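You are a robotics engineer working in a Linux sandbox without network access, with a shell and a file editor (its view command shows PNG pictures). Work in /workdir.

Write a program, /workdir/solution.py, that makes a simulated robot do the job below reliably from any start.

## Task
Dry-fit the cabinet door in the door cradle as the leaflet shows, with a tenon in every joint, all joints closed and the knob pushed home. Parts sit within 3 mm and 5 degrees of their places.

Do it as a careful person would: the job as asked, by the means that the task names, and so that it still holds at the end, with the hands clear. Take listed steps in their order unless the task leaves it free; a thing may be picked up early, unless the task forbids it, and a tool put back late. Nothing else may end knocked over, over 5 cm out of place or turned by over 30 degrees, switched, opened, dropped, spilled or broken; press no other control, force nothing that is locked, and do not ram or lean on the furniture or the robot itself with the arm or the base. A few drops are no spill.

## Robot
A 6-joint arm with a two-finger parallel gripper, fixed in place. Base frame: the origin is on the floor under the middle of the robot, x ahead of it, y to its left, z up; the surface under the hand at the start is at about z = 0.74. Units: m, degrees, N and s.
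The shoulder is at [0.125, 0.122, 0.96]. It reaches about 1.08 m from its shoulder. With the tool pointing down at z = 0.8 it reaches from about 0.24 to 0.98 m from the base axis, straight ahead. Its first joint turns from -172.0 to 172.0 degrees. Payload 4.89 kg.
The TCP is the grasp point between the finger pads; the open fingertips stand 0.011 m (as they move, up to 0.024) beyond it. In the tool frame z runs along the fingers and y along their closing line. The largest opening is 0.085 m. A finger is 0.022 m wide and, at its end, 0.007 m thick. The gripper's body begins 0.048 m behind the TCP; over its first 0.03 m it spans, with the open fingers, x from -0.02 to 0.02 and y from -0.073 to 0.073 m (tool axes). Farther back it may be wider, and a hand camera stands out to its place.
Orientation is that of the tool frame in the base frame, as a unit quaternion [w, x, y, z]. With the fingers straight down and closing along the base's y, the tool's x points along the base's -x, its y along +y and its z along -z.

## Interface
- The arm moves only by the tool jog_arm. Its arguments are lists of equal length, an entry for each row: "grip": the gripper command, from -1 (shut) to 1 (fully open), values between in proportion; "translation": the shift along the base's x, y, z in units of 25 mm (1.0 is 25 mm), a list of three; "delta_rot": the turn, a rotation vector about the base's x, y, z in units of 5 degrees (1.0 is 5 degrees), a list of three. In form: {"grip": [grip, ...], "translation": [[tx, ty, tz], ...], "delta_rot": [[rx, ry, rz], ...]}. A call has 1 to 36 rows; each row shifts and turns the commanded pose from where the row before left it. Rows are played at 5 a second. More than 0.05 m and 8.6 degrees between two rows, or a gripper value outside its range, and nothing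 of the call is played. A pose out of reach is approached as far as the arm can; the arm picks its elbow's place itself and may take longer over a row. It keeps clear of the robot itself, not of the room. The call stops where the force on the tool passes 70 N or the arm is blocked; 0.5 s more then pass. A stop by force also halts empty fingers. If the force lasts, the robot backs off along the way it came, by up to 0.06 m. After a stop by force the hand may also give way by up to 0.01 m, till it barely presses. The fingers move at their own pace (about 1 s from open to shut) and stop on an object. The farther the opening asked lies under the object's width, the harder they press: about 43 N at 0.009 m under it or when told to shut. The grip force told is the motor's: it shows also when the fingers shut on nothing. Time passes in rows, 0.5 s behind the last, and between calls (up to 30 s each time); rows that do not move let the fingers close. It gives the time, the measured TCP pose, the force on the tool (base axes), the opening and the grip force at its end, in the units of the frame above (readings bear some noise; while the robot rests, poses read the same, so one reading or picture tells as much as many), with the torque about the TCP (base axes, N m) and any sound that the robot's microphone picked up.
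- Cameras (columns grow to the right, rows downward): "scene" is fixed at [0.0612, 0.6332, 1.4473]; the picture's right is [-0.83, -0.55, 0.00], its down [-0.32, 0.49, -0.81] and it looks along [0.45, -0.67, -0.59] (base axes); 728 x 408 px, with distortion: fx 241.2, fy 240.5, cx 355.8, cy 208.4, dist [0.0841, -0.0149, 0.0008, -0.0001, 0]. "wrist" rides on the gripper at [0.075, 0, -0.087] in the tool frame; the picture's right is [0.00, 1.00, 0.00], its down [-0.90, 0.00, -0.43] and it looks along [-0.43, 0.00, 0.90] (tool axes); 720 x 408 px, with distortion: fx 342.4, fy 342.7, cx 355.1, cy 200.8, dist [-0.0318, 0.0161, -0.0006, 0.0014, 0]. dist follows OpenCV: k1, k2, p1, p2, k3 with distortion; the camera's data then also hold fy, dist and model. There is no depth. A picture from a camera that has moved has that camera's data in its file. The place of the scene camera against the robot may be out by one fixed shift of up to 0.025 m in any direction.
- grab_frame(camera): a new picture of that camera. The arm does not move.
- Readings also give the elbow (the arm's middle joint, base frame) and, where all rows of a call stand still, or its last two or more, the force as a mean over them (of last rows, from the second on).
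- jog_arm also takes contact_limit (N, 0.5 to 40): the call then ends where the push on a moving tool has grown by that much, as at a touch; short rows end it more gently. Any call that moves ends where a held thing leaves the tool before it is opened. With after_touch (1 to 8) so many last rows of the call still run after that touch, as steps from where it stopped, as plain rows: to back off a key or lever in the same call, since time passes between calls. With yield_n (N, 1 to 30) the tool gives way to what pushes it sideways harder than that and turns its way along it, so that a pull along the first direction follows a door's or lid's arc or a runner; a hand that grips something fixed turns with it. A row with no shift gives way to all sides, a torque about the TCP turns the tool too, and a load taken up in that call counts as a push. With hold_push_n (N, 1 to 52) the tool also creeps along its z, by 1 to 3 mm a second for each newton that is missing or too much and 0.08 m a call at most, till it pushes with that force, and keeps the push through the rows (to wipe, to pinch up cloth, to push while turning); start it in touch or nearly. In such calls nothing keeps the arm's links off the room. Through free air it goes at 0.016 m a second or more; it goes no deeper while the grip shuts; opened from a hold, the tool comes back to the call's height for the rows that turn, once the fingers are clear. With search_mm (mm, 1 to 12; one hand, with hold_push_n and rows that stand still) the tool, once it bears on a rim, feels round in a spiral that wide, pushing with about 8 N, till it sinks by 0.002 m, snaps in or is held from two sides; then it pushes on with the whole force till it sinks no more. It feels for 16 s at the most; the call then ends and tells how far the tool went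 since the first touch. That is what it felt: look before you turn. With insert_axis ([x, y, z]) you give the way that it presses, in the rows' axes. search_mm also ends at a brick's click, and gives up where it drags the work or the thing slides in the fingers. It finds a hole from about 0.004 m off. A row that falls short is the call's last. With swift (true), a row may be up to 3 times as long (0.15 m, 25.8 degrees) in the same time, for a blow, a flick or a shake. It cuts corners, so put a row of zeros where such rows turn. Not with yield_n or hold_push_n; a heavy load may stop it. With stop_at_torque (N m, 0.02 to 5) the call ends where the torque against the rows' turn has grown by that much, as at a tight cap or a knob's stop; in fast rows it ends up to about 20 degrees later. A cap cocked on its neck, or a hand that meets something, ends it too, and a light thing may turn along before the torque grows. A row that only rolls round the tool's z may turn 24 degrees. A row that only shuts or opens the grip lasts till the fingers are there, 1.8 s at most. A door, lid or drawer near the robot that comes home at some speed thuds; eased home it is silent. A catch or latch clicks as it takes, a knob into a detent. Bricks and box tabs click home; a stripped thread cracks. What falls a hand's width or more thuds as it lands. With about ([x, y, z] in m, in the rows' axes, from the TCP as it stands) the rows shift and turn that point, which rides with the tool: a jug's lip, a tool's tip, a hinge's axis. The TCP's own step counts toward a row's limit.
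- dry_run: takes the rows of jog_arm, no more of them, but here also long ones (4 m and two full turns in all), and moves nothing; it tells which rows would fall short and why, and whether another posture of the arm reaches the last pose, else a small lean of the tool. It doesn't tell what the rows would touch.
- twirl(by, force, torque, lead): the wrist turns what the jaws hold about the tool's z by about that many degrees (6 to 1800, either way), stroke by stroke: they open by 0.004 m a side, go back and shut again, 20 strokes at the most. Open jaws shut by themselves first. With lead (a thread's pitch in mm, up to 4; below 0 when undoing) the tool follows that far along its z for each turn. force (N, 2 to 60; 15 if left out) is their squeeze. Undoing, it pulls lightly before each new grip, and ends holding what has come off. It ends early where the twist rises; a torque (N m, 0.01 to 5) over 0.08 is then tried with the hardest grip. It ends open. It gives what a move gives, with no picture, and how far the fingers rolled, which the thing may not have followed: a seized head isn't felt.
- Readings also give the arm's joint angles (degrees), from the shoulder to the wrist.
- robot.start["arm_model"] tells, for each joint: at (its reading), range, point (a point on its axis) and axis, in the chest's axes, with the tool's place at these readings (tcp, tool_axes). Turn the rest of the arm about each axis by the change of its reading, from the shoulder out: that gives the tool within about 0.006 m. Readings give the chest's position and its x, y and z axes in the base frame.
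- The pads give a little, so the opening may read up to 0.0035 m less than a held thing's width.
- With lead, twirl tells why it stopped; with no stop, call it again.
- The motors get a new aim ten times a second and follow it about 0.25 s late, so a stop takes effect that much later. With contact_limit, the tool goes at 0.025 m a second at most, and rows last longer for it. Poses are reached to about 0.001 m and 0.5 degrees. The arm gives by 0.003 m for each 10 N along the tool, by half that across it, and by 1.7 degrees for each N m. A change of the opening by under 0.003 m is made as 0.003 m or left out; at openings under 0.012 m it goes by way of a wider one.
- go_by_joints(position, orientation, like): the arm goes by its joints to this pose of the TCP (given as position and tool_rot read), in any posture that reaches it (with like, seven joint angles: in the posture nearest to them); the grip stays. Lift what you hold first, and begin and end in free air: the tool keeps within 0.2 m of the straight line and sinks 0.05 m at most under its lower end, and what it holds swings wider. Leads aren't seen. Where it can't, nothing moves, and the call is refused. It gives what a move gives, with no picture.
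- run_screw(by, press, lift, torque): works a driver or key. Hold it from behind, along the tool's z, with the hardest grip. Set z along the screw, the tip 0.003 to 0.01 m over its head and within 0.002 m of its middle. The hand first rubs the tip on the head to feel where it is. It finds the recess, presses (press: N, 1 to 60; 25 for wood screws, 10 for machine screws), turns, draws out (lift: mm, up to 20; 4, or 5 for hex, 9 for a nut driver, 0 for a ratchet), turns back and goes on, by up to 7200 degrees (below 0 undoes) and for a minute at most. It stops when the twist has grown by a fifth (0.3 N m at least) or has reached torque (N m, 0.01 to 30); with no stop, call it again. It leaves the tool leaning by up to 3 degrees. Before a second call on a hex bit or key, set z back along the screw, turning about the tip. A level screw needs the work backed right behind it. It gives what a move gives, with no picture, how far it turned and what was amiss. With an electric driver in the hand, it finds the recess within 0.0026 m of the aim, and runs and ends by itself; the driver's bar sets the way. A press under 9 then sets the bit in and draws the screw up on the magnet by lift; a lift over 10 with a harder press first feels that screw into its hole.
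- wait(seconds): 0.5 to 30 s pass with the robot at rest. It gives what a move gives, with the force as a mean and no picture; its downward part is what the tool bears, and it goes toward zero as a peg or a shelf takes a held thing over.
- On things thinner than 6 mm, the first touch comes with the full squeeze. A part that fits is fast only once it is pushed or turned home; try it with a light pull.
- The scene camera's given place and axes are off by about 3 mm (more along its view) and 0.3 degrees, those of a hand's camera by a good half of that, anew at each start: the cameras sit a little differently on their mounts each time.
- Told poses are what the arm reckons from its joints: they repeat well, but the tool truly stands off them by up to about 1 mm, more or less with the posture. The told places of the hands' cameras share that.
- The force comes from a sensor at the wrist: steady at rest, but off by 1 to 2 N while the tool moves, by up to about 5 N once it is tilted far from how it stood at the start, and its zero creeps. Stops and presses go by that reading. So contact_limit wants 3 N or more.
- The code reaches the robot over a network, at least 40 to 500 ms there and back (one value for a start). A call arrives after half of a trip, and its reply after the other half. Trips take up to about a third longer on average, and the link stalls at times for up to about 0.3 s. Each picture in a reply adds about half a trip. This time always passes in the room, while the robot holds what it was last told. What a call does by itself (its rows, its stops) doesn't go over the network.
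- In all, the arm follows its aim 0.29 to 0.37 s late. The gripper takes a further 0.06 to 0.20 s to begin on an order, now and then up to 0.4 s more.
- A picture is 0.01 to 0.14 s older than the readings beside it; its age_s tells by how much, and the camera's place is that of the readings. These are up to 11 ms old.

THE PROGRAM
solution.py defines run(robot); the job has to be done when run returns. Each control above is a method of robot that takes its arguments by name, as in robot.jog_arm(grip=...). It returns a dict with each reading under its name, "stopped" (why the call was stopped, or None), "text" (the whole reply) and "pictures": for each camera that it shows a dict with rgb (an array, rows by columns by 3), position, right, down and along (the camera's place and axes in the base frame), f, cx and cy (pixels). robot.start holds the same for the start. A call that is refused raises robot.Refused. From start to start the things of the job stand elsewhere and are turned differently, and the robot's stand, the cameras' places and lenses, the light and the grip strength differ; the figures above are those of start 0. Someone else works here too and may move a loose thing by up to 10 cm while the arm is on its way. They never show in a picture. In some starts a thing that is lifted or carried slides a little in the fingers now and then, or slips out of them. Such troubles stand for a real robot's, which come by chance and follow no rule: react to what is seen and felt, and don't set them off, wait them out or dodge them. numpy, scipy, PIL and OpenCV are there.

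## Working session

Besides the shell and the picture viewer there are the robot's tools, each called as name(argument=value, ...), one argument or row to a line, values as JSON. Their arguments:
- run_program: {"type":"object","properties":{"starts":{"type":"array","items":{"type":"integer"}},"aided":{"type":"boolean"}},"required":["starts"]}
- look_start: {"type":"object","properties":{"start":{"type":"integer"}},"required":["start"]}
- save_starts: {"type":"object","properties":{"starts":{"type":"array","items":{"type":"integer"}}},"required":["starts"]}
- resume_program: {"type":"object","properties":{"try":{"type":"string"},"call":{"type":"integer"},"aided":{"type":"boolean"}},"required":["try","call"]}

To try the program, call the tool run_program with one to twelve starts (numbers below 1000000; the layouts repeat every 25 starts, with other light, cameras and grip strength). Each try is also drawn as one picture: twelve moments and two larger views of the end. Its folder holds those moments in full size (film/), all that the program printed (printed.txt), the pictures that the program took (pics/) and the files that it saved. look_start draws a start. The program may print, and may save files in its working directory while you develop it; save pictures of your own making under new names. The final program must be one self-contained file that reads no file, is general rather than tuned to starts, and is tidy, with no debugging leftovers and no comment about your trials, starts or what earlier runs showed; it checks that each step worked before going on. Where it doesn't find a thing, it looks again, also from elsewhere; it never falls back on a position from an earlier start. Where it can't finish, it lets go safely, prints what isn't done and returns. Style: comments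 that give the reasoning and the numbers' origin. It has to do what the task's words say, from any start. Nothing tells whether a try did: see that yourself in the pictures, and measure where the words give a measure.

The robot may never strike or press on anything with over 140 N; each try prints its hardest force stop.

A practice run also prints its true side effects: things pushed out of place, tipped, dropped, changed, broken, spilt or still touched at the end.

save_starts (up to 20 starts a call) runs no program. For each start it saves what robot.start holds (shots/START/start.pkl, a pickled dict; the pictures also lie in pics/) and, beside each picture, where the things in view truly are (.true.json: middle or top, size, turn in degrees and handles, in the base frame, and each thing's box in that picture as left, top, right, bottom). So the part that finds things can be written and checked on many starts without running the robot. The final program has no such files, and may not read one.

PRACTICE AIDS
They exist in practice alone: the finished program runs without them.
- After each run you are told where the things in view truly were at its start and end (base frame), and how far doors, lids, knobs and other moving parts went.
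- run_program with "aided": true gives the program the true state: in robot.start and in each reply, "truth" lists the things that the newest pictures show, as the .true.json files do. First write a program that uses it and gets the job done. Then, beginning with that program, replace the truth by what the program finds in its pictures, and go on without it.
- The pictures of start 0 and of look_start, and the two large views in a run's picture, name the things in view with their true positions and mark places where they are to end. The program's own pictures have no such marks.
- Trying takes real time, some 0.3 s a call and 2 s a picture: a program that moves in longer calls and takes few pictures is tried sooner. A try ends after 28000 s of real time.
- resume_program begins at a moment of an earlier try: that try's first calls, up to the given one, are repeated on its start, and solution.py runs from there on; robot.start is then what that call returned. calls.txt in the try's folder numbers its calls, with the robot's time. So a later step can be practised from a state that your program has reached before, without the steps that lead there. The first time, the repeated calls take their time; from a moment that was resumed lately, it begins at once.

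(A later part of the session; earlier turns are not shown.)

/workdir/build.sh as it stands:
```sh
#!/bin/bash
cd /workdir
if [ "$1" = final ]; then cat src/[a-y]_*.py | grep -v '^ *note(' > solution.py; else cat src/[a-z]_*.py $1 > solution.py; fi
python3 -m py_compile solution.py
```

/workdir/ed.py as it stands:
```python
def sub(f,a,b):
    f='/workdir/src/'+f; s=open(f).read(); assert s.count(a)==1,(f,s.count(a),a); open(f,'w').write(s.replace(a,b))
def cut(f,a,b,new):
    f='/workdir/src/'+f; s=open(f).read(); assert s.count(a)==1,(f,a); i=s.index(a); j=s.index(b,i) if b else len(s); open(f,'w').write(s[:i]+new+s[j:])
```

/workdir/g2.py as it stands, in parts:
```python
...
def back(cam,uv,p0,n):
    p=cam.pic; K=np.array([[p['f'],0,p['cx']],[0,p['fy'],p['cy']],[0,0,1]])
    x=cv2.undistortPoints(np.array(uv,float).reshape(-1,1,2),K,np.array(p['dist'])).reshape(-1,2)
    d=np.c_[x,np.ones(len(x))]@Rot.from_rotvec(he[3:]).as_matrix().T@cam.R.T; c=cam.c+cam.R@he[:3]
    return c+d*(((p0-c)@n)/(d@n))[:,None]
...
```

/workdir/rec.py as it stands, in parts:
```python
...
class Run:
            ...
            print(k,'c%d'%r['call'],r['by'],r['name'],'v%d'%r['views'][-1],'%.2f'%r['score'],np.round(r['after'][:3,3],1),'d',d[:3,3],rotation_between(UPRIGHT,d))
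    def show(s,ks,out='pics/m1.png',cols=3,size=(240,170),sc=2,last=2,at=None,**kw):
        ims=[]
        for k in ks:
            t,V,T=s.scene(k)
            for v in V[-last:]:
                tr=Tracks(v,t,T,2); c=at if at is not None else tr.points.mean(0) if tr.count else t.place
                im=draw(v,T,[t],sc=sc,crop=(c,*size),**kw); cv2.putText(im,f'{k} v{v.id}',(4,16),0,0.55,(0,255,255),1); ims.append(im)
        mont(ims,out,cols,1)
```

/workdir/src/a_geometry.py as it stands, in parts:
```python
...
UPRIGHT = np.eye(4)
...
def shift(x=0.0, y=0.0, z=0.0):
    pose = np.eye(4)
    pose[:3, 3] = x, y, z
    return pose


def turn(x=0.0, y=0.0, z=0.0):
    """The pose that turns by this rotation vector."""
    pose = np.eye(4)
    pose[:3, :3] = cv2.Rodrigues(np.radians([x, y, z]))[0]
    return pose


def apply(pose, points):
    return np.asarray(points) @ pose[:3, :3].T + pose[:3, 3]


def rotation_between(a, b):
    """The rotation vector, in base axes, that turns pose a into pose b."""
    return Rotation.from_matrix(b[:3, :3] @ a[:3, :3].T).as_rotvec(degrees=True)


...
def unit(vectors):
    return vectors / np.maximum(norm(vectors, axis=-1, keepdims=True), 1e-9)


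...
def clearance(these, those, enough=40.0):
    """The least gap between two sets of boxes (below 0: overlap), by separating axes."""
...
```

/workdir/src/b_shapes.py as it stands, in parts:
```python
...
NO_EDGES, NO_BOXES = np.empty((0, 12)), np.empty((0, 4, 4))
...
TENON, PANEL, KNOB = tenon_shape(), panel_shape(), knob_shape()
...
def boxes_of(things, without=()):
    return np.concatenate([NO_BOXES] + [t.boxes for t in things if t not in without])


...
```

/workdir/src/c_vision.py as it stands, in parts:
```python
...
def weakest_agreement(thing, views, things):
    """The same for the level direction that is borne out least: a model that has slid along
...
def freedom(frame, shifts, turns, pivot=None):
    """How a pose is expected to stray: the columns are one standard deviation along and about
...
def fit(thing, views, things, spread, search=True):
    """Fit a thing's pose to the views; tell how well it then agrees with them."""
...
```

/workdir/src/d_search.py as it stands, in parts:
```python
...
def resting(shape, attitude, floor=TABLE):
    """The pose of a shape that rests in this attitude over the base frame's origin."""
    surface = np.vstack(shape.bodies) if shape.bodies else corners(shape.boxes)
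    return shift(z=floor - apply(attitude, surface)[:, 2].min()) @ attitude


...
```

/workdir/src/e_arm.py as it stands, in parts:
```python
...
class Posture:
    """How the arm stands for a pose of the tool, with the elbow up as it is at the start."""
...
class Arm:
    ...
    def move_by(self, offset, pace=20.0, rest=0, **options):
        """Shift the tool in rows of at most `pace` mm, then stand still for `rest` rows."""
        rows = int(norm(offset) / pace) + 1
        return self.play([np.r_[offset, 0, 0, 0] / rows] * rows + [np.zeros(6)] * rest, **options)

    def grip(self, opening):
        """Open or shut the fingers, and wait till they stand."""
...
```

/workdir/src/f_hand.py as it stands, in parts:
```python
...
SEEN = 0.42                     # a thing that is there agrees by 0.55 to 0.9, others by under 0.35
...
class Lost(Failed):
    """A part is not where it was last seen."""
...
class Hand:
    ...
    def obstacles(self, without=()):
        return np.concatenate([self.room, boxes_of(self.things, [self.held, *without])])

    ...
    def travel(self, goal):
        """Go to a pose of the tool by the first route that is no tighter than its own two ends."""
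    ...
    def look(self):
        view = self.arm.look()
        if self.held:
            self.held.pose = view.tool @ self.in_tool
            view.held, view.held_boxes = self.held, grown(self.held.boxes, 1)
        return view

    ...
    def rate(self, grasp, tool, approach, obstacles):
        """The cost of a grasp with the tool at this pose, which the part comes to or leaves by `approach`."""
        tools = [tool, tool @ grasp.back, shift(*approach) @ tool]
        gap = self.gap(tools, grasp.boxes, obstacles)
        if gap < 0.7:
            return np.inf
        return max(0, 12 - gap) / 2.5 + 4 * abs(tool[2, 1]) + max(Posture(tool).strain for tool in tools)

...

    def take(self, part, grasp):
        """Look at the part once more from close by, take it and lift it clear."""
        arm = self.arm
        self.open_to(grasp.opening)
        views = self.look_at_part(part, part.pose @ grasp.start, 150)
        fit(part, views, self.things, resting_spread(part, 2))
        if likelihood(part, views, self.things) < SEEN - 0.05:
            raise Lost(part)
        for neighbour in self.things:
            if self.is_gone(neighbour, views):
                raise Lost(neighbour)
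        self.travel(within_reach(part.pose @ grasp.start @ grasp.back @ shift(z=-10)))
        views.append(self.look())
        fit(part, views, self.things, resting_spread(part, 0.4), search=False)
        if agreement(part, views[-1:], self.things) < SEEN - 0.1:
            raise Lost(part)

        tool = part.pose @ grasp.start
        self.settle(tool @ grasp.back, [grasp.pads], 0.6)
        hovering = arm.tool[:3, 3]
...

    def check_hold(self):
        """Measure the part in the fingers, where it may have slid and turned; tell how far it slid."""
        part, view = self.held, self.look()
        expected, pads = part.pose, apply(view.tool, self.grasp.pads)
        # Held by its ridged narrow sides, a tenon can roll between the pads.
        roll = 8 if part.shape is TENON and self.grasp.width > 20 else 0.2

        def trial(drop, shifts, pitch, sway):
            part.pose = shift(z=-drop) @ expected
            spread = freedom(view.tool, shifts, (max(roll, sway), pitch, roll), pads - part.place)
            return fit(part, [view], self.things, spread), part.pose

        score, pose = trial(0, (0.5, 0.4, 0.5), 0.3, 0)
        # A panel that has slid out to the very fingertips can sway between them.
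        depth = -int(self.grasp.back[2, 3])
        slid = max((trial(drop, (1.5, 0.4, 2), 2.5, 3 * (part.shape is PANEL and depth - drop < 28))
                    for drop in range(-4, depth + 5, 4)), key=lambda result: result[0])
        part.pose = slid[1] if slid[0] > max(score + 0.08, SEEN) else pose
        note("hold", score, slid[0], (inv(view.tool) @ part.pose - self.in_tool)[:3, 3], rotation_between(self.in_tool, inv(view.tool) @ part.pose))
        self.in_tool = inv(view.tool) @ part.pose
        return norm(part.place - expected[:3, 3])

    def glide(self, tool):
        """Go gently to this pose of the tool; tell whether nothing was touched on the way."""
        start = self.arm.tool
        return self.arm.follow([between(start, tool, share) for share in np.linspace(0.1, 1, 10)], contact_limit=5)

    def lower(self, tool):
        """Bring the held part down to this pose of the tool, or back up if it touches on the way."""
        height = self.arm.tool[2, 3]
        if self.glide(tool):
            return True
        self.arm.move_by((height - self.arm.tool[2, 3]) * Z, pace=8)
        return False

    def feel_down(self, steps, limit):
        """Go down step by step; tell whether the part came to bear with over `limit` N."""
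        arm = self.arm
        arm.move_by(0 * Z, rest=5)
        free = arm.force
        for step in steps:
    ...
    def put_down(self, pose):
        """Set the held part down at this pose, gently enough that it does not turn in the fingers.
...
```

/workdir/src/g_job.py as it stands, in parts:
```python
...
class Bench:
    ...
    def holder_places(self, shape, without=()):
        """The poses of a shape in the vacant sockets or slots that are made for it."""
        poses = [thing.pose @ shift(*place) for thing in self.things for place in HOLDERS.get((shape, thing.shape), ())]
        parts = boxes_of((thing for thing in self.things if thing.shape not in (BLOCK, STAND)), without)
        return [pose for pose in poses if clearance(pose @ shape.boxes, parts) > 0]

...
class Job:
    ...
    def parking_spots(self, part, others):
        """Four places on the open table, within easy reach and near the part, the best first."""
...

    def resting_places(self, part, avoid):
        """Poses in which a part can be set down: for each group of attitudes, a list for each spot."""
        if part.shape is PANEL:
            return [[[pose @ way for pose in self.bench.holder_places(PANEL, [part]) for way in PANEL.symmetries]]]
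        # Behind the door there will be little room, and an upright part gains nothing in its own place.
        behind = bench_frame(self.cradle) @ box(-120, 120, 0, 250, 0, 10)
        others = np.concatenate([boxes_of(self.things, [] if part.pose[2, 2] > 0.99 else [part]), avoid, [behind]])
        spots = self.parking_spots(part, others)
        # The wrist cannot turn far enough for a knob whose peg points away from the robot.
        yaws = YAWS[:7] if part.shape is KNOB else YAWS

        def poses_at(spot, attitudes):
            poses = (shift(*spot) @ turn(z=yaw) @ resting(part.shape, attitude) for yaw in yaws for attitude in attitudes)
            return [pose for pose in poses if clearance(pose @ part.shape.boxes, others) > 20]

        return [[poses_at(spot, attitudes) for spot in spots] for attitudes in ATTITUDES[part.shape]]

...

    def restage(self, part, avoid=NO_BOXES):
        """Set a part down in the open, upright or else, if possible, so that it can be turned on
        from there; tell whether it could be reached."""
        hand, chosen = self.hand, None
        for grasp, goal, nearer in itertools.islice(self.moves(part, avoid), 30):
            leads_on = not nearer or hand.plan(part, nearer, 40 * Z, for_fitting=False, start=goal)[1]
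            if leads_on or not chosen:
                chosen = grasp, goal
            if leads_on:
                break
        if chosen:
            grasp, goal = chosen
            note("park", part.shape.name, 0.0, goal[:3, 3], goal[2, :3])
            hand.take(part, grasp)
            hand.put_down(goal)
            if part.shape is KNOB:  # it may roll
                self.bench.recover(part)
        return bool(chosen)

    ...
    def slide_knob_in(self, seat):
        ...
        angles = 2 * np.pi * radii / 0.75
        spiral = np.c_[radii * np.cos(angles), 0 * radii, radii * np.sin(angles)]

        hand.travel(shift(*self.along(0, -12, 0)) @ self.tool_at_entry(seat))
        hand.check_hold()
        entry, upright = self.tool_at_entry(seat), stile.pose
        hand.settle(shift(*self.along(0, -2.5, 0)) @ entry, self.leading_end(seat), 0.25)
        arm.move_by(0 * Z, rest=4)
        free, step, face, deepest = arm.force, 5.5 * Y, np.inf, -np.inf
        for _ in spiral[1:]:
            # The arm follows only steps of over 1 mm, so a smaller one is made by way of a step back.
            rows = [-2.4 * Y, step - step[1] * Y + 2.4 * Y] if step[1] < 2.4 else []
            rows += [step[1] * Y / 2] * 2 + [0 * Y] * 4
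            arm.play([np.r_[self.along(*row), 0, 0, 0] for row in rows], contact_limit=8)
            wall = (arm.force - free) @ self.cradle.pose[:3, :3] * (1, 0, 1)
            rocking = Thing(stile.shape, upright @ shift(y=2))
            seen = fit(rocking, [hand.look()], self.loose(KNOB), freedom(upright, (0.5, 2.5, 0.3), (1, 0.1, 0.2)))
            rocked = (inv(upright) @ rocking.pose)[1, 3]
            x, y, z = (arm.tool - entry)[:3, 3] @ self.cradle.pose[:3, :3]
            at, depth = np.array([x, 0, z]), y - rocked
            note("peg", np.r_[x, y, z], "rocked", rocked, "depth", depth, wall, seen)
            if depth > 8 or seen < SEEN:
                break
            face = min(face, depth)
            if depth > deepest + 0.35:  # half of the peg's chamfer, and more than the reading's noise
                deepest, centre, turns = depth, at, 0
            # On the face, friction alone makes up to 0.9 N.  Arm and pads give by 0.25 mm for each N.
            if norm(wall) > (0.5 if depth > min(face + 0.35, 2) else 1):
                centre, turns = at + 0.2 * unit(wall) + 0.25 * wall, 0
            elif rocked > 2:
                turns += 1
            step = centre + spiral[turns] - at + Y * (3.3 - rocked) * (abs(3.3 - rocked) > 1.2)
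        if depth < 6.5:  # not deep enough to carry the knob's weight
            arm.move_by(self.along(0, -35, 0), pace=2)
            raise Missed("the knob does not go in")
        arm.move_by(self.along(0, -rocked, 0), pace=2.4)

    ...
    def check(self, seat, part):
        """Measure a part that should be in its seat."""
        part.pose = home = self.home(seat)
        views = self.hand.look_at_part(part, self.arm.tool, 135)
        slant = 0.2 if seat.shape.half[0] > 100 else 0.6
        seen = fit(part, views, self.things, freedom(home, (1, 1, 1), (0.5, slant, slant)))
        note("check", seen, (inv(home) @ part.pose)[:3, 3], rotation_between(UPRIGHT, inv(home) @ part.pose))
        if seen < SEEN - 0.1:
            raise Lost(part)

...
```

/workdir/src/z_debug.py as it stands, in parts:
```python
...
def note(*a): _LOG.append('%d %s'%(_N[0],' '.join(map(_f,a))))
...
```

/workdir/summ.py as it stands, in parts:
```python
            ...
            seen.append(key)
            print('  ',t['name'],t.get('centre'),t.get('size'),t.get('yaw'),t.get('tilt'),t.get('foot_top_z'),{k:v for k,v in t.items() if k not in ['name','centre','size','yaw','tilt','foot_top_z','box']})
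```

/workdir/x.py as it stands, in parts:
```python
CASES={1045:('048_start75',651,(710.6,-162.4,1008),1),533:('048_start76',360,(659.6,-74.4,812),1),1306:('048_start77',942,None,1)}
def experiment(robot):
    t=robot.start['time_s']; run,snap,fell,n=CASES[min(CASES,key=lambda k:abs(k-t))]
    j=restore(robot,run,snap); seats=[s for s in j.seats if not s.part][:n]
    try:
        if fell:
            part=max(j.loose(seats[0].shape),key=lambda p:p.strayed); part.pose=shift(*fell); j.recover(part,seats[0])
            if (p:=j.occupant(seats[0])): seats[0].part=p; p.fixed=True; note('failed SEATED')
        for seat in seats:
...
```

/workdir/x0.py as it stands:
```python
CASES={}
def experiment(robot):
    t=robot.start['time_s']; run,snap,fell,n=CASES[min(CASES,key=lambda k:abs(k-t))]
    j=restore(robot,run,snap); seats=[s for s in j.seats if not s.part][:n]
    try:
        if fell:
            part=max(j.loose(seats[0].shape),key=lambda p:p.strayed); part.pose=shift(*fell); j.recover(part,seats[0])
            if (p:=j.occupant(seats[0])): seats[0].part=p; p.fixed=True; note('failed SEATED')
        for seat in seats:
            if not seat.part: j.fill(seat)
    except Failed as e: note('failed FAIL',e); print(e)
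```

```bash
cd /workdir && cp -r src src_052 && cat > e1.py <<'E'
from ed import *
cut('f_hand.py','''    def check_hold(self):''','''    def glide(self''','''    def check_hold(self):
        """Measure the part in the fingers, where it may have slid and turned."""
        part, view = self.held, self.look()
        expected, pads, closing = part.pose, apply(view.tool, self.grasp.pads), view.tool[:3, 1]
        # Held by its ridged narrow sides, a tenon can roll between the pads.
        roll = 8 if part.shape is TENON and self.grasp.width > 20 else 0.2

        def trial(slide, shifts, pitch, sway):
            part.pose = shift(*slide) @ expected
            spread = freedom(view.tool, shifts, (max(roll, sway), pitch, roll), pads - part.place)
            return fit(part, [view], self.things, spread), part.pose

        score, pose = trial(0 * Z, (0.5, 0.4, 0.5), 0.3, 0)
        # It slides along the pads, downhill as they stood at some time since it was taken.
        now, then = (unit((up @ closing) * closing - up) for up in (Z, expected[:3, :3] @ self.source[2, :3]))
        ways = unit(np.linspace(now, then, 1 + round(3 * norm(then - now))))
        # A panel that has slid out to the very fingertips can sway between them.
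        depth = -int(self.grasp.back[2, 3])
        slid = max((trial(drop * way, (1.5, 0.4, 2), 2.5, 3 * (part.shape is PANEL and depth - drop < 28))
                    for way in ways for drop in range(-4, depth + 5, 4)), key=lambda result: result[0])
        part.pose = slid[1] if slid[0] > max(score + 0.08, SEEN) else pose
        note("hold", score, slid[0], (inv(view.tool) @ part.pose - self.in_tool)[:3, 3], rotation_between(self.in_tool, inv(view.tool) @ part.pose))
        self.in_tool = inv(view.tool) @ part.pose

    def easiest(self, poses):
        """Of these poses for the held part, the one that it is best brought to."""
        def cost(pose):
            tool = pose @ self.grasp.tool
            swing = abs(Posture(tool).roll - Posture(self.arm.tool).roll)
            return self.rate(self.grasp, tool, 40 * Z, self.obstacles()) + swing / 200

        return min(poses, key=cost)

    def square_up(self, pose):
        """Seen edge-on, a panel hardly shows how it has turned in the fingers.  So it is stood on
        the table at about this pose, they part to let it settle, and they take it anew.  That leaves
        only its shift along its foot, which its corners show."""
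        arm, part = self.arm, self.held

        def trial(along):
            part.pose = pose @ shift(along)
            seen = fit(part, views, self.things, freedom(pose, (2, 0.4, 0.3), (0.2, 0.3, 0.2)))
            return seen + weakest_agreement(part, views, self.things), part.pose

        self.travel(shift(z=45) @ pose @ inv(self.in_tool))
        arm.move_by(-55 * Z, pace=2.5, contact_limit=3)
        note("stood", arm.tool[:3, 3] - (pose @ inv(self.in_tool))[:3, 3], arm.force)
        for _ in range(3):
            arm.grip(self.grasp.width + 8)
            self.glide(pose @ self.grasp.tool)
            arm.grip(0)
            arm.holding, self.in_tool = self.grasp.width, inv(arm.tool) @ pose
            views, aimed = [self.look()], pose
            _, pose = max(map(trial, range(-28, 29, 4)), key=lambda result: result[0])
            note("square", arm.opening, (inv(aimed) @ pose)[:3, 3], rotation_between(aimed, pose), np.array([trial(a)[0] for a in range(-28, 29, 4)]))
            if norm((pose - aimed)[:3, 3]) < 4:
                break
        self.in_tool, self.source = inv(views[0].tool) @ pose, pose
        arm.move_by(22 * Z, pace=8)

''')
sub('g_job.py','''            hand.take(part, grasp)
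            hand.put_down(goal)''','''            self.take(part, grasp)
            hand.put_down(goal)''')
sub('g_job.py','''        hand.take(part, grasp)
        return True''','''        self.take(part, grasp)
        return True''')
sub('g_job.py','''    def restage(self, part, avoid=NO_BOXES):''','''    def take(self, part, grasp):
        """Take a part.  A panel that did not stand upright, as it does in a slot, is then squared up."""
        hand = self.hand
        hand.take(part, grasp)
        if part.shape is PANEL and (abs(hand.source[2, :2]) > np.radians((2, 8))).any():
            others = boxes_of(self.things, [part])
            poses = (shift(*spot) @ turn(z=yaw) @ resting(PANEL, way) for spot in self.parking_spots(part, others)
                     for yaw in YAWS for way in (UPRIGHT, turn(x=180)))
            hand.square_up(hand.easiest(pose for pose in poses if clearance(pose @ PANEL.boxes, others) > 30))
            hand.source = hand.easiest(self.slots(part))

    def restage(self, part, avoid=NO_BOXES):''')
sub('g_job.py','''            return [[[pose @ way for pose in self.bench.holder_places(PANEL, [part]) for way in PANEL.symmetries]]]''','''            return [[self.slots(part)]]''')
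sub('g_job.py','''    def resting_places(self, part, avoid):''','''    def slots(self, panel):
        """The poses in which a panel can stand in a vacant slot."""
        return [pose @ way for pose in self.bench.holder_places(PANEL, [panel]) for way in PANEL.symmetries]

    def resting_places(self, part, avoid):''')
sub('g_job.py','''        if seen < SEEN - 0.1:
            raise Lost(part)''','''        if seen < SEEN:
            raise Lost(part)''')
cut('g_job.py','''            face = min(face, depth)''','''            step = centre''','''            face = min(face, depth)
            inside = depth > min(face + 0.35, 2)
            if not inside:
                on_face.append(wall)
            wall = wall - np.median(on_face, axis=0)  # the sensor's zero creeps
            if depth > deepest + 0.35:  # half of the peg's chamfer, and more than the reading's noise
                deepest, centre, turns = depth, at, 0
            # On the face, friction alone makes up to 0.9 N.  Arm and pads give by 0.25 mm for each N.
            if norm(wall) > (0.5 if inside else 1) and (inside or norm(at) < 2):
                centre, turns = at + 0.2 * unit(wall) + 0.25 * wall, 0
            elif rocked > 2:
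                turns += 1
''')
sub('g_job.py','''        free, step, face, deepest = arm.force, 5.5 * Y, np.inf, -np.inf
''','''        free, step, face, deepest, on_face = arm.force, 5.5 * Y, np.inf, -np.inf, [0 * X] * 2
''')
E
python3 e1.py && grep -n "check_hold" src/*.py && sed -n '/^def resting/,/^$/p' src/d_search.py && grep -n "ATTITUDES =" -A6 src/d_search.py; grep -h " check " runs/0[345]*/log.txt | awk '{print $3}' | sort -n | head -20 | tr '\n' ' '
```

```text
src/f_hand.py:341:    def check_hold(self):
src/f_hand.py:431:            self.check_hold()
src/g_job.py:639:            hand.check_hold()
src/g_job.py:659:            hand.check_hold()
src/g_job.py:681:                self.hand.check_hold()
src/g_job.py:701:        hand.check_hold()
def resting(shape, attitude, floor=TABLE):
    """The pose of a shape that rests in this attitude over the base frame's origin."""
    surface = np.vstack(shape.bodies) if shape.bodies else corners(shape.boxes)
    return shift(z=floor - apply(attitude, surface)[:, 2].min()) @ attitude

14:ATTITUDES = {PLAIN_STILE: [[UPRIGHT], ON_END, ON_FACE + UPSIDE_DOWN],
15-             BORED_STILE: [[UPRIGHT], ON_END, ON_FACE + UPSIDE_DOWN],
16-             END_RAIL: [[UPRIGHT] + UPSIDE_DOWN, ON_END + ON_FACE],
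17-             TWIN_RAIL: [[UPRIGHT] + UPSIDE_DOWN, ON_END + ON_FACE],
18-             TENON: [[UPRIGHT] + UPSIDE_DOWN, ON_FACE],
19-             KNOB: [[turn(y=tilt) @ way for tilt in tilts for way in KNOB.symmetries]
20-                    for tilts in ((72, 0), (100,), (180,))]}
0.36 0.44 0.53 0.55 0.60 0.61 0.61 0.62 0.62 0.64 0.66 0.67 0.67 0.68 0.68 0.69 0.69 0.69 0.69 0.70 
```

```bash
cd /workdir && grep -E " check 0\.(4|5)" -B8 runs/0[345]*/log.txt | grep -E "plan|check|down" | cut -c1-150; grep -c " check " runs/0[345]*/log.txt | awk -F: '{s+=$2} END{print s}'; cat runs/052_start80/calls.txt | sed -n '990,996p;1096,1100p'
```

```text
runs/043_start51/log.txt-778 plan first panel 1.93 [-0.00 -51.00 6.00 0.00]
runs/043_start51/log.txt-829 down 0.14 [0.30 -0.40 0.50] True
runs/043_start51/log.txt:841 check 0.55 [-0.02 0.34 -0.21] [-0.11 0.05 -0.05]
runs/048_start78/log.txt-670 plan last panel 5.64 [-22.50 -40.10 6.00 2.90]
runs/048_start78/log.txt-716 down 0.21 [0.60 0.20 0.60] True
runs/048_start78/log.txt:724 check 0.53 [-0.18 -0.01 0.48] [0.00 0.32 0.19]
runs/052_start80/log.txt-664 down 0.19 [0.10 0.00 1.10] True
runs/052_start80/log.txt:675 check 0.44 [-0.30 -0.38 0.35] [0.07 0.03 0.39]
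302
990 1472.4 s jog_arm
991 1473.6 s jog_arm
992 1474.7 s jog_arm
993 1474.8 s grab_frame
994 1483.9 s jog_arm
995 1485.3 s jog_arm
996 1489.9 s jog_arm
1096 1635.7 s jog_arm
1097 1636.7 s jog_arm
1098 1636.8 s grab_frame
1099 1644.4 s jog_arm
1100 1645.9 s jog_arm
```

```bash
cd /workdir && sed -i 's/        if seen < SEEN:\n            raise Lost(part)//' src/g_job.py && python3 - <<'E'
from ed import *
sub('g_job.py','''        if seen < SEEN:
            raise Lost(part)''','''        if seen < SEEN - 0.05:
            raise Lost(part)''')
E
awk '$1>=500 && $1<=730' runs/048_start78/log.txt | cut -c1-130 | grep -v "bore at" | head -90
```

```text
508 check 0.80 [0.86 -0.61 -0.12] [-0.06 -0.11 0.03]
508 plan first panel 2.37 [-0.00 -51.00 6.00 0.00]
537 grip 5.90 6.00 [0.18 -0.04 -0.36]
544 hold 0.71 0.76 [-0.81 -0.04 0.32] [0.04 -0.16 0.09]
553 probe [860.40 14.20 1008.80] [-0.85 -0.07 0.66]
554 probe [860.80 14.10 1006.60] [-0.38 0.18 0.49]
555 probe [860.50 14.20 1005.40] [-0.66 0.15 0.58]
556 probe [860.70 13.90 1004.30] [-0.24 0.60 0.34]
557 down 4.47 [-0.20 0.40 1.90] True
559 hold 0.61 0.64 [-0.00 0.06 0.26] [0.03 -0.02 -0.09]
562 down 4.01 [0.10 0.20 0.70] True
564 hold 0.59 0.67 [-0.02 0.09 0.25] [-0.01 -0.02 0.12]
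567 down 3.76 [-0.30 0.80 0.30] True
569 hold 0.58 0.64 [-0.09 -0.08 0.14] [0.00 0.01 -0.05]
572 down 3.51 [0.00 0.20 0.60] True
574 hold 0.61 0.64 [-0.04 -0.01 0.15] [0.01 0.00 -0.06]
577 down 3.16 [-0.30 -0.40 1.00] True
579 hold 0.63 0.65 [0.05 -0.02 0.21] [0.02 -0.05 0.02]
582 down 3.15 [-1.10 0.10 1.40] True
584 hold 0.59 0.65 [-0.12 0.11 0.05] [0.00 0.01 0.08]
587 down 3.00 [0.30 0.10 0.80] True
589 hold 0.63 0.65 [-0.11 -0.11 0.12] [-0.00 0.01 -0.05]
592 failed the first panel sticks 4 mm short of home
599 hold 0.63 0.70 [0.30 -0.01 0.33] [-0.04 0.04 0.00]
603 hold 0.64 0.69 [0.60 -0.04 0.49] [0.05 0.18 0.02]
607 hold 0.64 0.69 [0.17 0.00 0.44] [-0.00 0.04 0.00]
610 probe [868.80 293.50 854.60] [0.02 0.14 2.13]
612 plan first panel 2.30 [-0.00 -51.00 6.00 0.00]
642 grip 5.90 6.00 [1.12 0.39 0.04]
649 hold 0.73 0.76 [-0.32 0.04 0.55] [0.00 -0.21 0.08]
656 probe [860.00 13.90 1009.20] [0.66 0.13 -0.11]
657 probe [860.10 13.90 1008.30] [0.00 -0.30 0.37]
658 probe [860.10 14.00 1006.00] [0.59 0.30 0.06]
659 probe [860.00 13.80 1004.90] [0.42 0.71 0.02]
660 down 1.12 [0.00 0.50 1.20] True
670 check 0.62 [0.44 0.01 0.40] [0.04 -0.08 0.02]
670 plan last panel 5.64 [-22.50 -40.10 6.00 2.90]
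697 grip 5.90 6.00 [-0.10 -0.26 0.98]
704 hold 0.78 0.79 [-0.20 0.10 0.40] [-0.04 -0.02 -0.02]
712 probe [859.70 -117.00 1025.40] [0.18 0.32 0.03]
713 probe [859.80 -116.80 1024.20] [0.08 0.33 0.36]
714 probe [859.70 -117.00 1022.50] [-0.64 -0.51 0.66]
715 probe [860.10 -117.00 1021.20] [-0.04 -0.66 0.52]
716 down 0.21 [0.60 0.20 0.60] True
724 check 0.53 [-0.18 -0.01 0.48] [0.00 0.32 0.19]
724 plan first upper tenon 6.43 [15.00 -18.32 8.00 -3.87]
```

```bash
cd /workdir && sed 's/^CASES={}/CASES={1474.8:("052_start80",993,None,1),1636.8:("052_start80",1098,None,1)}/' x0.py > x.py && ./build.sh x.py
```

```text
(no output)
```

resume_program(
  try="052_start80",
  call=993,
  aided=true,
)

```text
start 80: the program ran to its end; ended at 1665 s after 118 calls; force stops 0; side effects: none; picture: runs/053_start80/film.png
truly, at the start (base frame, m): plain door stile middle [0.73, -0.157, 0.762], turned -84.0 degrees; bored door stile middle [0.653, -0.15, 0.762], turned -95.0 degrees; door end rail middle [0.655, 0.043, 0.795], turned 129.0 degrees; beech tenon middle [0.858, -0.342, 0.772], turned -83.0 degrees; beech tenon middle [0.921, -0.399, 0.772], turned -83.0 degrees; twin-grooved rail middle [0.947, 0.061, 0.795], turned -83.0 degrees; beech tenon middle [0.866, -0.406, 0.772], turned -83.0 degrees; beech tenon middle [0.967, -0.328, 0.772], turned -83.0 degrees; door end rail middle [0.762, 0.11, 0.795], turned 25.0 degrees; beech tenon middle [0.913, -0.335, 0.772], turned -83.0 degrees; beech tenon middle [0.975, -0.392, 0.772], turned -83.0 degrees; walnut door panel middle [0.895, 0.174, 0.81], turned -99.0 degrees; walnut door panel middle [0.954, 0.165, 0.81], turned -99.0 degrees; walnut door knob middle [0.662, -0.374, 0.76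], turned 123.0 degrees
truly, at the end (base frame, m): plain door stile middle [0.86, -0.1, 0.774], turned -90.0 degrees; bored door stile middle [0.69, -0.5, 0.762], turned -180.0 degrees; beech tenon middle [0.921, -0.399, 0.772], turned -83.0 degrees; twin-grooved rail middle [0.861, -0.099, 0.852], turned -89.0 degrees; beech tenon middle [0.967, -0.328, 0.772], turned -83.0 degrees; door end rail middle [0.861, -0.227, 0.852], turned 89.0 degrees; beech tenon middle [0.975, -0.392, 0.772], turned -83.0 degrees; walnut door panel middle [0.86, -0.036, 0.851], turned -90.0 degrees; walnut door panel middle [0.861, -0.163, 0.851], turned -90.0 degrees; walnut door knob middle [0.662, -0.374, 0.76], turned 123.0 degrees; tenon block middle [0.887, -0.371, 0.752], turned -83.0 degrees; cabinet door leaflet middle [1.137, -0.141, 0.873], turned -92.0 degrees; rail stand middle [0.836, 0.184, 0.752], turned -99.0 degrees
cpu 5 MB 128 seats 9
```

```bash
cd /workdir; cut -c1-200 runs/053_start80/log.txt; cat > t5.py <<'E'
from rec import *
import sys
r=Run(sys.argv[1]); R=r.R
seen={}
for k,x in enumerate(r.rec):
    if x['held'] and x['name']=='panel': seen.setdefault(x['views'][-1],[]).append(k)
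ims=[]
for v,ks in seen.items():
    x=max((r.rec[k] for k in ks),key=lambda x:x['score']); P=[t for t in R['truth'][v] if 'panel' in t['name']]
    t=min(P,key=lambda t:norm(np.array(t['centre'])*1000-x['before'][:3,3])); c=np.array(t['centre'])*1000
    print(x['call'],'true-first',(c-r.rec[ks[0]]['before'][:3,3])@x['before'][:3,:3],'true-best',(c-x['after'][:3,3])@x['before'][:3,:3],t['tilt'],t['foot_top_z'])
    V=r.view(v); im=V.rgb[:,240:480,::-1].copy(); im=cv2.resize(im,None,fx=1.5,fy=1.5,interpolation=cv2.INTER_CUBIC); cv2.putText(im,str(x['call']),(4,16),0,0.55,(0,255,255),1); ims.append(im)
cv2.imwrite('pics/m1.png',np.hstack(ims[:5]))
E
python3 t5.py 053_start80
```

```text
995 plan last panel inf None
995 park panel 0.00 [953.78 164.80 810.00] [0.00 0.00 -1.00]
1012 grip 7.90 6.00 [-0.01 0.33 -0.60]
1017 stood [1.02 -0.01 23.67] [0.50 -0.30 0.70]
1023 square 6.00 [-9.69 0.73 0.07] [-0.11 0.00 -0.03] [0.61 0.65 0.71 0.74 0.87 0.79 1.26 1.25 0.68 0.75 0.52 0.54 0.52 0.46 0.47]
1029 square 6.00 [-0.14 -0.23 0.00] [0.08 0.09 0.07] [0.67 0.63 0.74 0.63 0.65 0.68 1.24 1.25 1.24 0.77 0.64 0.54 0.50 0.54 0.45]
1037 hold 0.72 0.72 [0.14 -0.01 0.14] [-0.02 0.16 -0.04]
1040 probe [948.40 128.20 854.20] [0.13 -0.02 0.39]
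1041 probe [948.40 128.20 854.20] [0.19 0.01 0.42]
1042 probe [948.30 127.80 852.90] [0.11 -0.31 0.13]
1043 probe [948.30 127.80 852.70] [0.07 -0.14 2.22]
1045 plan last panel 3.18 [-15.00 -52.59 6.00 1.53]
1064 bore at door False
1082 grip 6.00 6.00 [0.19 0.28 -0.06]
1089 hold 0.47 0.52 [-0.25 0.18 0.11] [0.01 0.02 0.04]
1099 probe [861.00 -163.00 1011.20] [0.11 -0.27 0.10]
1100 probe [861.10 -162.70 1010.10] [0.07 -0.22 0.20]
1101 probe [860.90 -162.70 1007.80] [0.03 -0.02 0.41]
1102 probe [860.90 -162.70 1006.80] [0.08 -0.08 0.30]
1103 down 0.43 [0.90 -1.10 2.00] True
1111 check 0.45 [-0.64 -0.11 1.42] [0.04 -0.04 0.75]
1023 true-first [18.11 -0.02  0.  ] true-best [-0.1  -0.78 -0.15] 0 [0.74, 0.864]
1029 true-first [27.8  -0.74 -0.07] true-best [-0.06 -0.51 -0.08] 0 [0.74, 0.864]
1037 true-first [-0.01  0.09 -0.17] true-best [-0.11  0.1  -0.34] 0 [0.788, 0.912]
1089 true-first [1.6  0.22 0.52] true-best [ 1.24  0.4  -2.05] 0 [0.946, 1.07]
```

View /workdir/pics/m1.png

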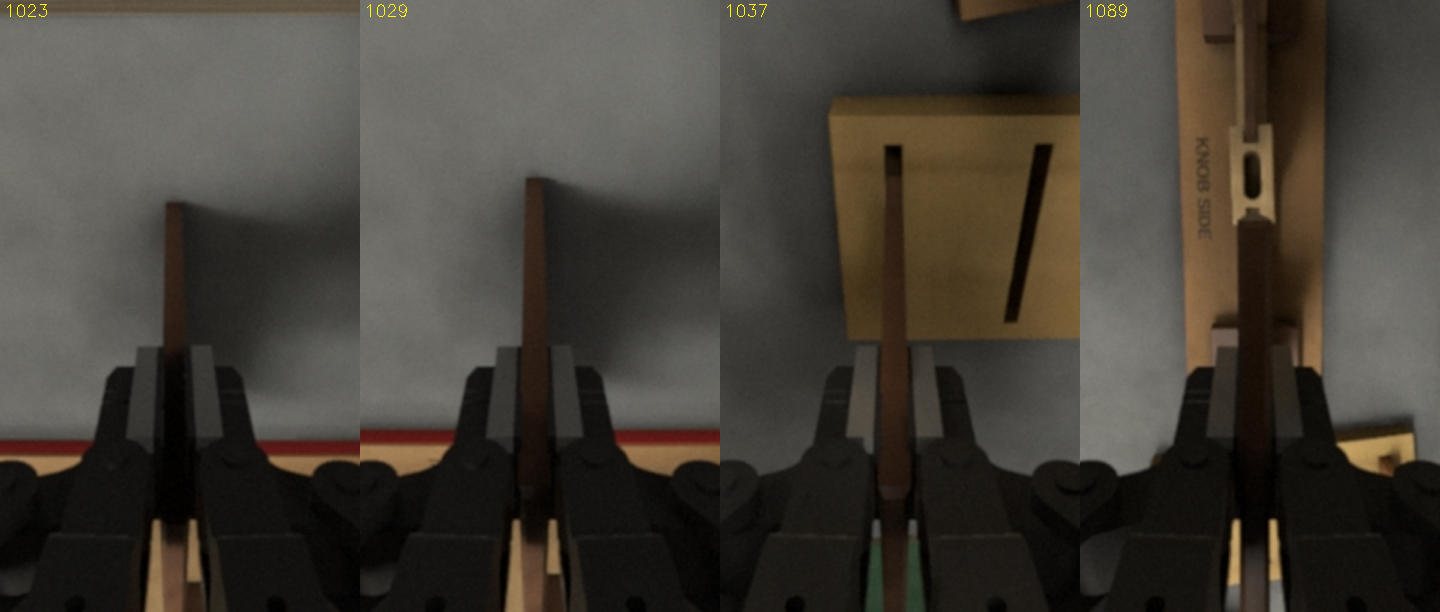

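```bash
cd /workdir && python3 - <<'E'
from ed import *
sub('f_hand.py',''', np.array([trial(a)[0] for a in range(-28, 29, 4)]))''',''', _)''')
E
./build.sh
```

```text
(no output)
```

run_program(
  starts=[84,85,86,100,101],
  aided=true,
)

```text
start 84: the program ran to its end; ended at 1471 s after 1016 calls; force stops 0; side effects: none; picture: runs/054_start84/film.png
truly, at the start (base frame, m): plain door stile middle [0.559, -0.025, 0.762], turned 76.0 degrees; bored door stile middle [0.469, 0.053, 0.762], turned -88.0 degrees; door end rail middle [0.604, 0.178, 0.795], turned 135.0 degrees; beech tenon middle [0.711, -0.325, 0.772], turned -75.0 degrees; beech tenon middle [0.781, -0.373, 0.772], turned -75.0 degrees; twin-grooved rail middle [0.849, 0.241, 0.795], turned 13.0 degrees; beech tenon middle [0.728, -0.387, 0.772], turned -75.0 degrees; beech tenon middle [0.817, -0.297, 0.772], turned -75.0 degrees; door end rail middle [0.559, 0.399, 0.795], turned 108.0 degrees; beech tenon middle [0.764, -0.311, 0.772], turned -75.0 degrees; beech tenon middle [0.834, -0.359, 0.772], turned -75.0 degrees; walnut door panel middle [0.71, 0.3, 0.81], turned -90.0 degrees; walnut door panel middle [0.77, 0.3, 0.81], turned -90.0 degrees; walnut door knob middle [0.821, -0.086, 0.76], turned -123.0 degrees; tenon block middle [0.743, -0.35, 0.752], turned -75.0 degrees
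truly, at the end (base frame, m): plain door stile middle [0.71, -0.001, 0.774], turned 90.0 degrees; bored door stile middle [0.71, -0.001, 0.93], turned -90.0 degrees; door end rail middle [0.71, 0.126, 0.852], turned -89.0 degrees; twin-grooved rail middle [0.71, 0.0, 0.852], turned -90.0 degrees; door end rail middle [0.709, -0.127, 0.852], turned 90.0 degrees; walnut door panel middle [0.71, 0.063, 0.851], turned -90.0 degrees; walnut door panel middle [0.709, -0.064, 0.851], turned -90.0 degrees; walnut door knob middle [0.693, -0.001, 0.937], turned -115.0 degrees
The door is fitted together and the knob is home.
cpu 43 MB 319 seats 14

start 85: the program ran to its end; ended at 1456 s after 979 calls; force stops 0; side effects: none; picture: runs/054_start85/film.png
truly, at the start (base frame, m): plain door stile middle [0.627, -0.124, 0.762], turned -92.0 degrees; bored door stile middle [0.519, -0.108, 0.762], turned 91.0 degrees; door end rail middle [0.573, -0.062, 0.795], turned -73.0 degrees; beech tenon middle [0.662, -0.387, 0.772], turned -88.0 degrees; beech tenon middle [0.72, -0.448, 0.772], turned -88.0 degrees; twin-grooved rail middle [0.978, 0.089, 0.795], turned 22.0 degrees; beech tenon middle [0.665, -0.45, 0.772], turned -88.0 degrees; beech tenon middle [0.772, -0.382, 0.772], turned -88.0 degrees; door end rail middle [0.875, 0.001, 0.795], turned 27.0 degrees; beech tenon middle [0.717, -0.384, 0.772], turned -88.0 degrees; beech tenon middle [0.774, -0.446, 0.772], turned -88.0 degrees; walnut door panel middle [0.768, 0.177, 0.81], turned -94.0 degrees; walnut door panel middle [0.828, 0.173, 0.81], turned -94.0 degrees; walnut door knob middle [0.688, -0.191, 0.76], turned -64.0 degrees; tenon block middle [0.688, -0.417,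 0.752], turned -88.0 degrees
truly, at the end (base frame, m): plain door stile middle [0.76, -0.099, 0.774], turned -90.0 degrees; bored door stile middle [0.76, -0.099, 0.929], turned -89.0 degrees; door end rail middle [0.759, 0.027, 0.852], turned -91.0 degrees; twin-grooved rail middle [0.76, -0.099, 0.852], turned 91.0 degrees; door end rail middle [0.761, -0.226, 0.852], turned 90.0 degrees; walnut door panel middle [0.759, -0.036, 0.851], turned -90.0 degrees; walnut door panel middle [0.76, -0.163, 0.851], turned -90.0 degrees; walnut door knob middle [0.744, -0.1, 0.938], turned 89.0 degrees
The door is fitted together and the knob is home.
cpu 42 MB 320 seats 14

start 86: the program ran to its end; ended at 1306 s after 963 calls; force stops 0; side effects: none; picture: runs/054_start86/film.png
truly, at the start (base frame, m): plain door stile middle [0.681, -0.075, 0.762], turned -101.0 degrees; bored door stile middle [0.604, -0.208, 0.762], turned -93.0 degrees; door end rail middle [0.84, 0.405, 0.795], turned 92.0 degrees; beech tenon middle [0.725, -0.268, 0.772], turned -90.0 degrees; beech tenon middle [0.78, -0.332, 0.772], turned -90.0 degrees; twin-grooved rail middle [0.917, 0.01, 0.795], turned 27.0 degrees; beech tenon middle [0.725, -0.332, 0.772], turned -90.0 degrees; beech tenon middle [0.835, -0.268, 0.772], turned -90.0 degrees; door end rail middle [0.959, 0.116, 0.795], turned -126.0 degrees; beech tenon middle [0.78, -0.268, 0.772], turned -90.0 degrees; beech tenon middle [0.835, -0.332, 0.772], turned -90.0 degrees; walnut door panel middle [0.854, 0.259, 0.81], turned -96.0 degrees; walnut door panel middle [0.914, 0.253, 0.81], turned -96.0 degrees; walnut door knob middle [0.718, -0.425, 0.76], turned 121.0 degrees
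truly, at the end (base frame, m): plain door stile middle [0.81, 0.0, 0.774], turned -90.0 degrees; bored door stile middle [0.811, -0.001, 0.929], turned -90.0 degrees; door end rail middle [0.81, -0.127, 0.852], turned 90.0 degrees; twin-grooved rail middle [0.81, -0.001, 0.852], turned 90.0 degrees; door end rail middle [0.81, 0.126, 0.852], turned -89.0 degrees; walnut door panel middle [0.81, 0.063, 0.851], turned -90.0 degrees; walnut door panel middle [0.81, -0.063, 0.851], turned -90.0 degrees; walnut door knob middle [0.794, -0.001, 0.938], turned 90.0 degrees
The door is fitted together and the knob is home.
cpu 44 MB 309 seats 14

start 100: the program ran to its end; ended at 1432 s after 1022 calls; force stops 0; side effects: none; picture: runs/054_start100/film.png
truly, at the start (base frame, m): plain door stile middle [0.817, -0.089, 0.762], turned 100.0 degrees; bored door stile middle [0.524, -0.125, 0.762], turned 96.0 degrees; door end rail middle [0.55, 0.08, 0.795], turned 67.0 degrees; beech tenon middle [0.706, -0.358, 0.772], turned -71.0 degrees; beech tenon middle [0.779, -0.401, 0.772], turned -71.0 degrees; twin-grooved rail middle [0.551, 0.352, 0.795], turned -156.0 degrees; beech tenon middle [0.727, -0.419, 0.772], turned -71.0 degrees; beech tenon middle [0.811, -0.323, 0.772], turned -71.0 degrees; door end rail middle [0.893, 0.206, 0.795], turned -136.0 degrees; beech tenon middle [0.758, -0.34, 0.772], turned -71.0 degrees; beech tenon middle [0.831, -0.383, 0.772], turned -71.0 degrees; walnut door panel middle [0.71, 0.2, 0.81], turned -90.0 degrees; walnut door panel middle [0.77, 0.2, 0.81], turned -90.0 degrees; walnut door knob middle [0.607, -0.161, 0.76], turned 156.0 degrees; tenon block middle [0.74, -0.38, 0.752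], turned -71.0 degrees
truly, at the end (base frame, m): plain door stile middle [0.71, -0.099, 0.774], turned 90.0 degrees; bored door stile middle [0.711, -0.098, 0.93], turned -90.0 degrees; door end rail middle [0.711, 0.029, 0.852], turned -90.0 degrees; twin-grooved rail middle [0.71, -0.098, 0.852], turned 90.0 degrees; door end rail middle [0.71, -0.226, 0.852], turned 90.0 degrees; walnut door panel middle [0.711, -0.034, 0.851], turned -90.0 degrees; walnut door panel middle [0.711, -0.162, 0.851], turned -90.0 degrees; walnut door knob middle [0.694, -0.098, 0.937], turned 92.0 degrees
The door is fitted together and the knob is home.
cpu 55 MB 307 seats 14

start 101: the program ran to its end; ended at 2094 s after 1379 calls; force stops 0; side effects: none; picture: runs/054_start101/film.png
truly, at the start (base frame, m): plain door stile middle [0.738, -0.229, 0.762], turned -90.0 degrees; bored door stile middle [0.46, -0.276, 0.762], turned -102.0 degrees; door end rail middle [0.657, 0.015, 0.795], turned -173.0 degrees; beech tenon middle [0.654, -0.509, 0.772], turned -116.0 degrees; beech tenon middle [0.675, -0.59, 0.772], turned -116.0 degrees; twin-grooved rail middle [0.555, -0.144, 0.795], turned -124.0 degrees; beech tenon middle [0.626, -0.566, 0.772], turned -116.0 degrees; beech tenon middle [0.753, -0.557, 0.772], turned -116.0 degrees; door end rail middle [0.795, -0.172, 0.795], turned -115.0 degrees; beech tenon middle [0.703, -0.533, 0.772], turned -116.0 degrees; beech tenon middle [0.725, -0.615, 0.772], turned -116.0 degrees; walnut door panel middle [0.684, 0.128, 0.81], turned -84.0 degrees; walnut door panel middle [0.744, 0.134, 0.81], turned -84.0 degrees; walnut door knob middle [0.567, -0.313, 0.76], turned 148.0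 degrees; tenon block middle [0.662, -0.549, 0.752], turned -116.0 degrees
truly, at the end (base frame, m): plain door stile middle [0.66, -0.2, 0.774], turned -90.0 degrees; bored door stile middle [0.66, -0.201, 0.93], turned -90.0 degrees; door end rail middle [0.66, -0.327, 0.852], turned 90.0 degrees; twin-grooved rail middle [0.66, -0.201, 0.852], turned -90.0 degrees; door end rail middle [0.659, -0.073, 0.852], turned -89.0 degrees; walnut door panel middle [0.66, -0.137, 0.851], turned 90.0 degrees; walnut door panel middle [0.66, -0.264, 0.851], turned -90.0 degrees; walnut door knob middle [0.643, -0.201, 0.937], turned 94.0 degrees; rail stand middle [0.625, 0.126, 0.752], turned -87.0 degrees
The door is fitted together and the knob is home.
cpu 139 MB 422 seats 14
```

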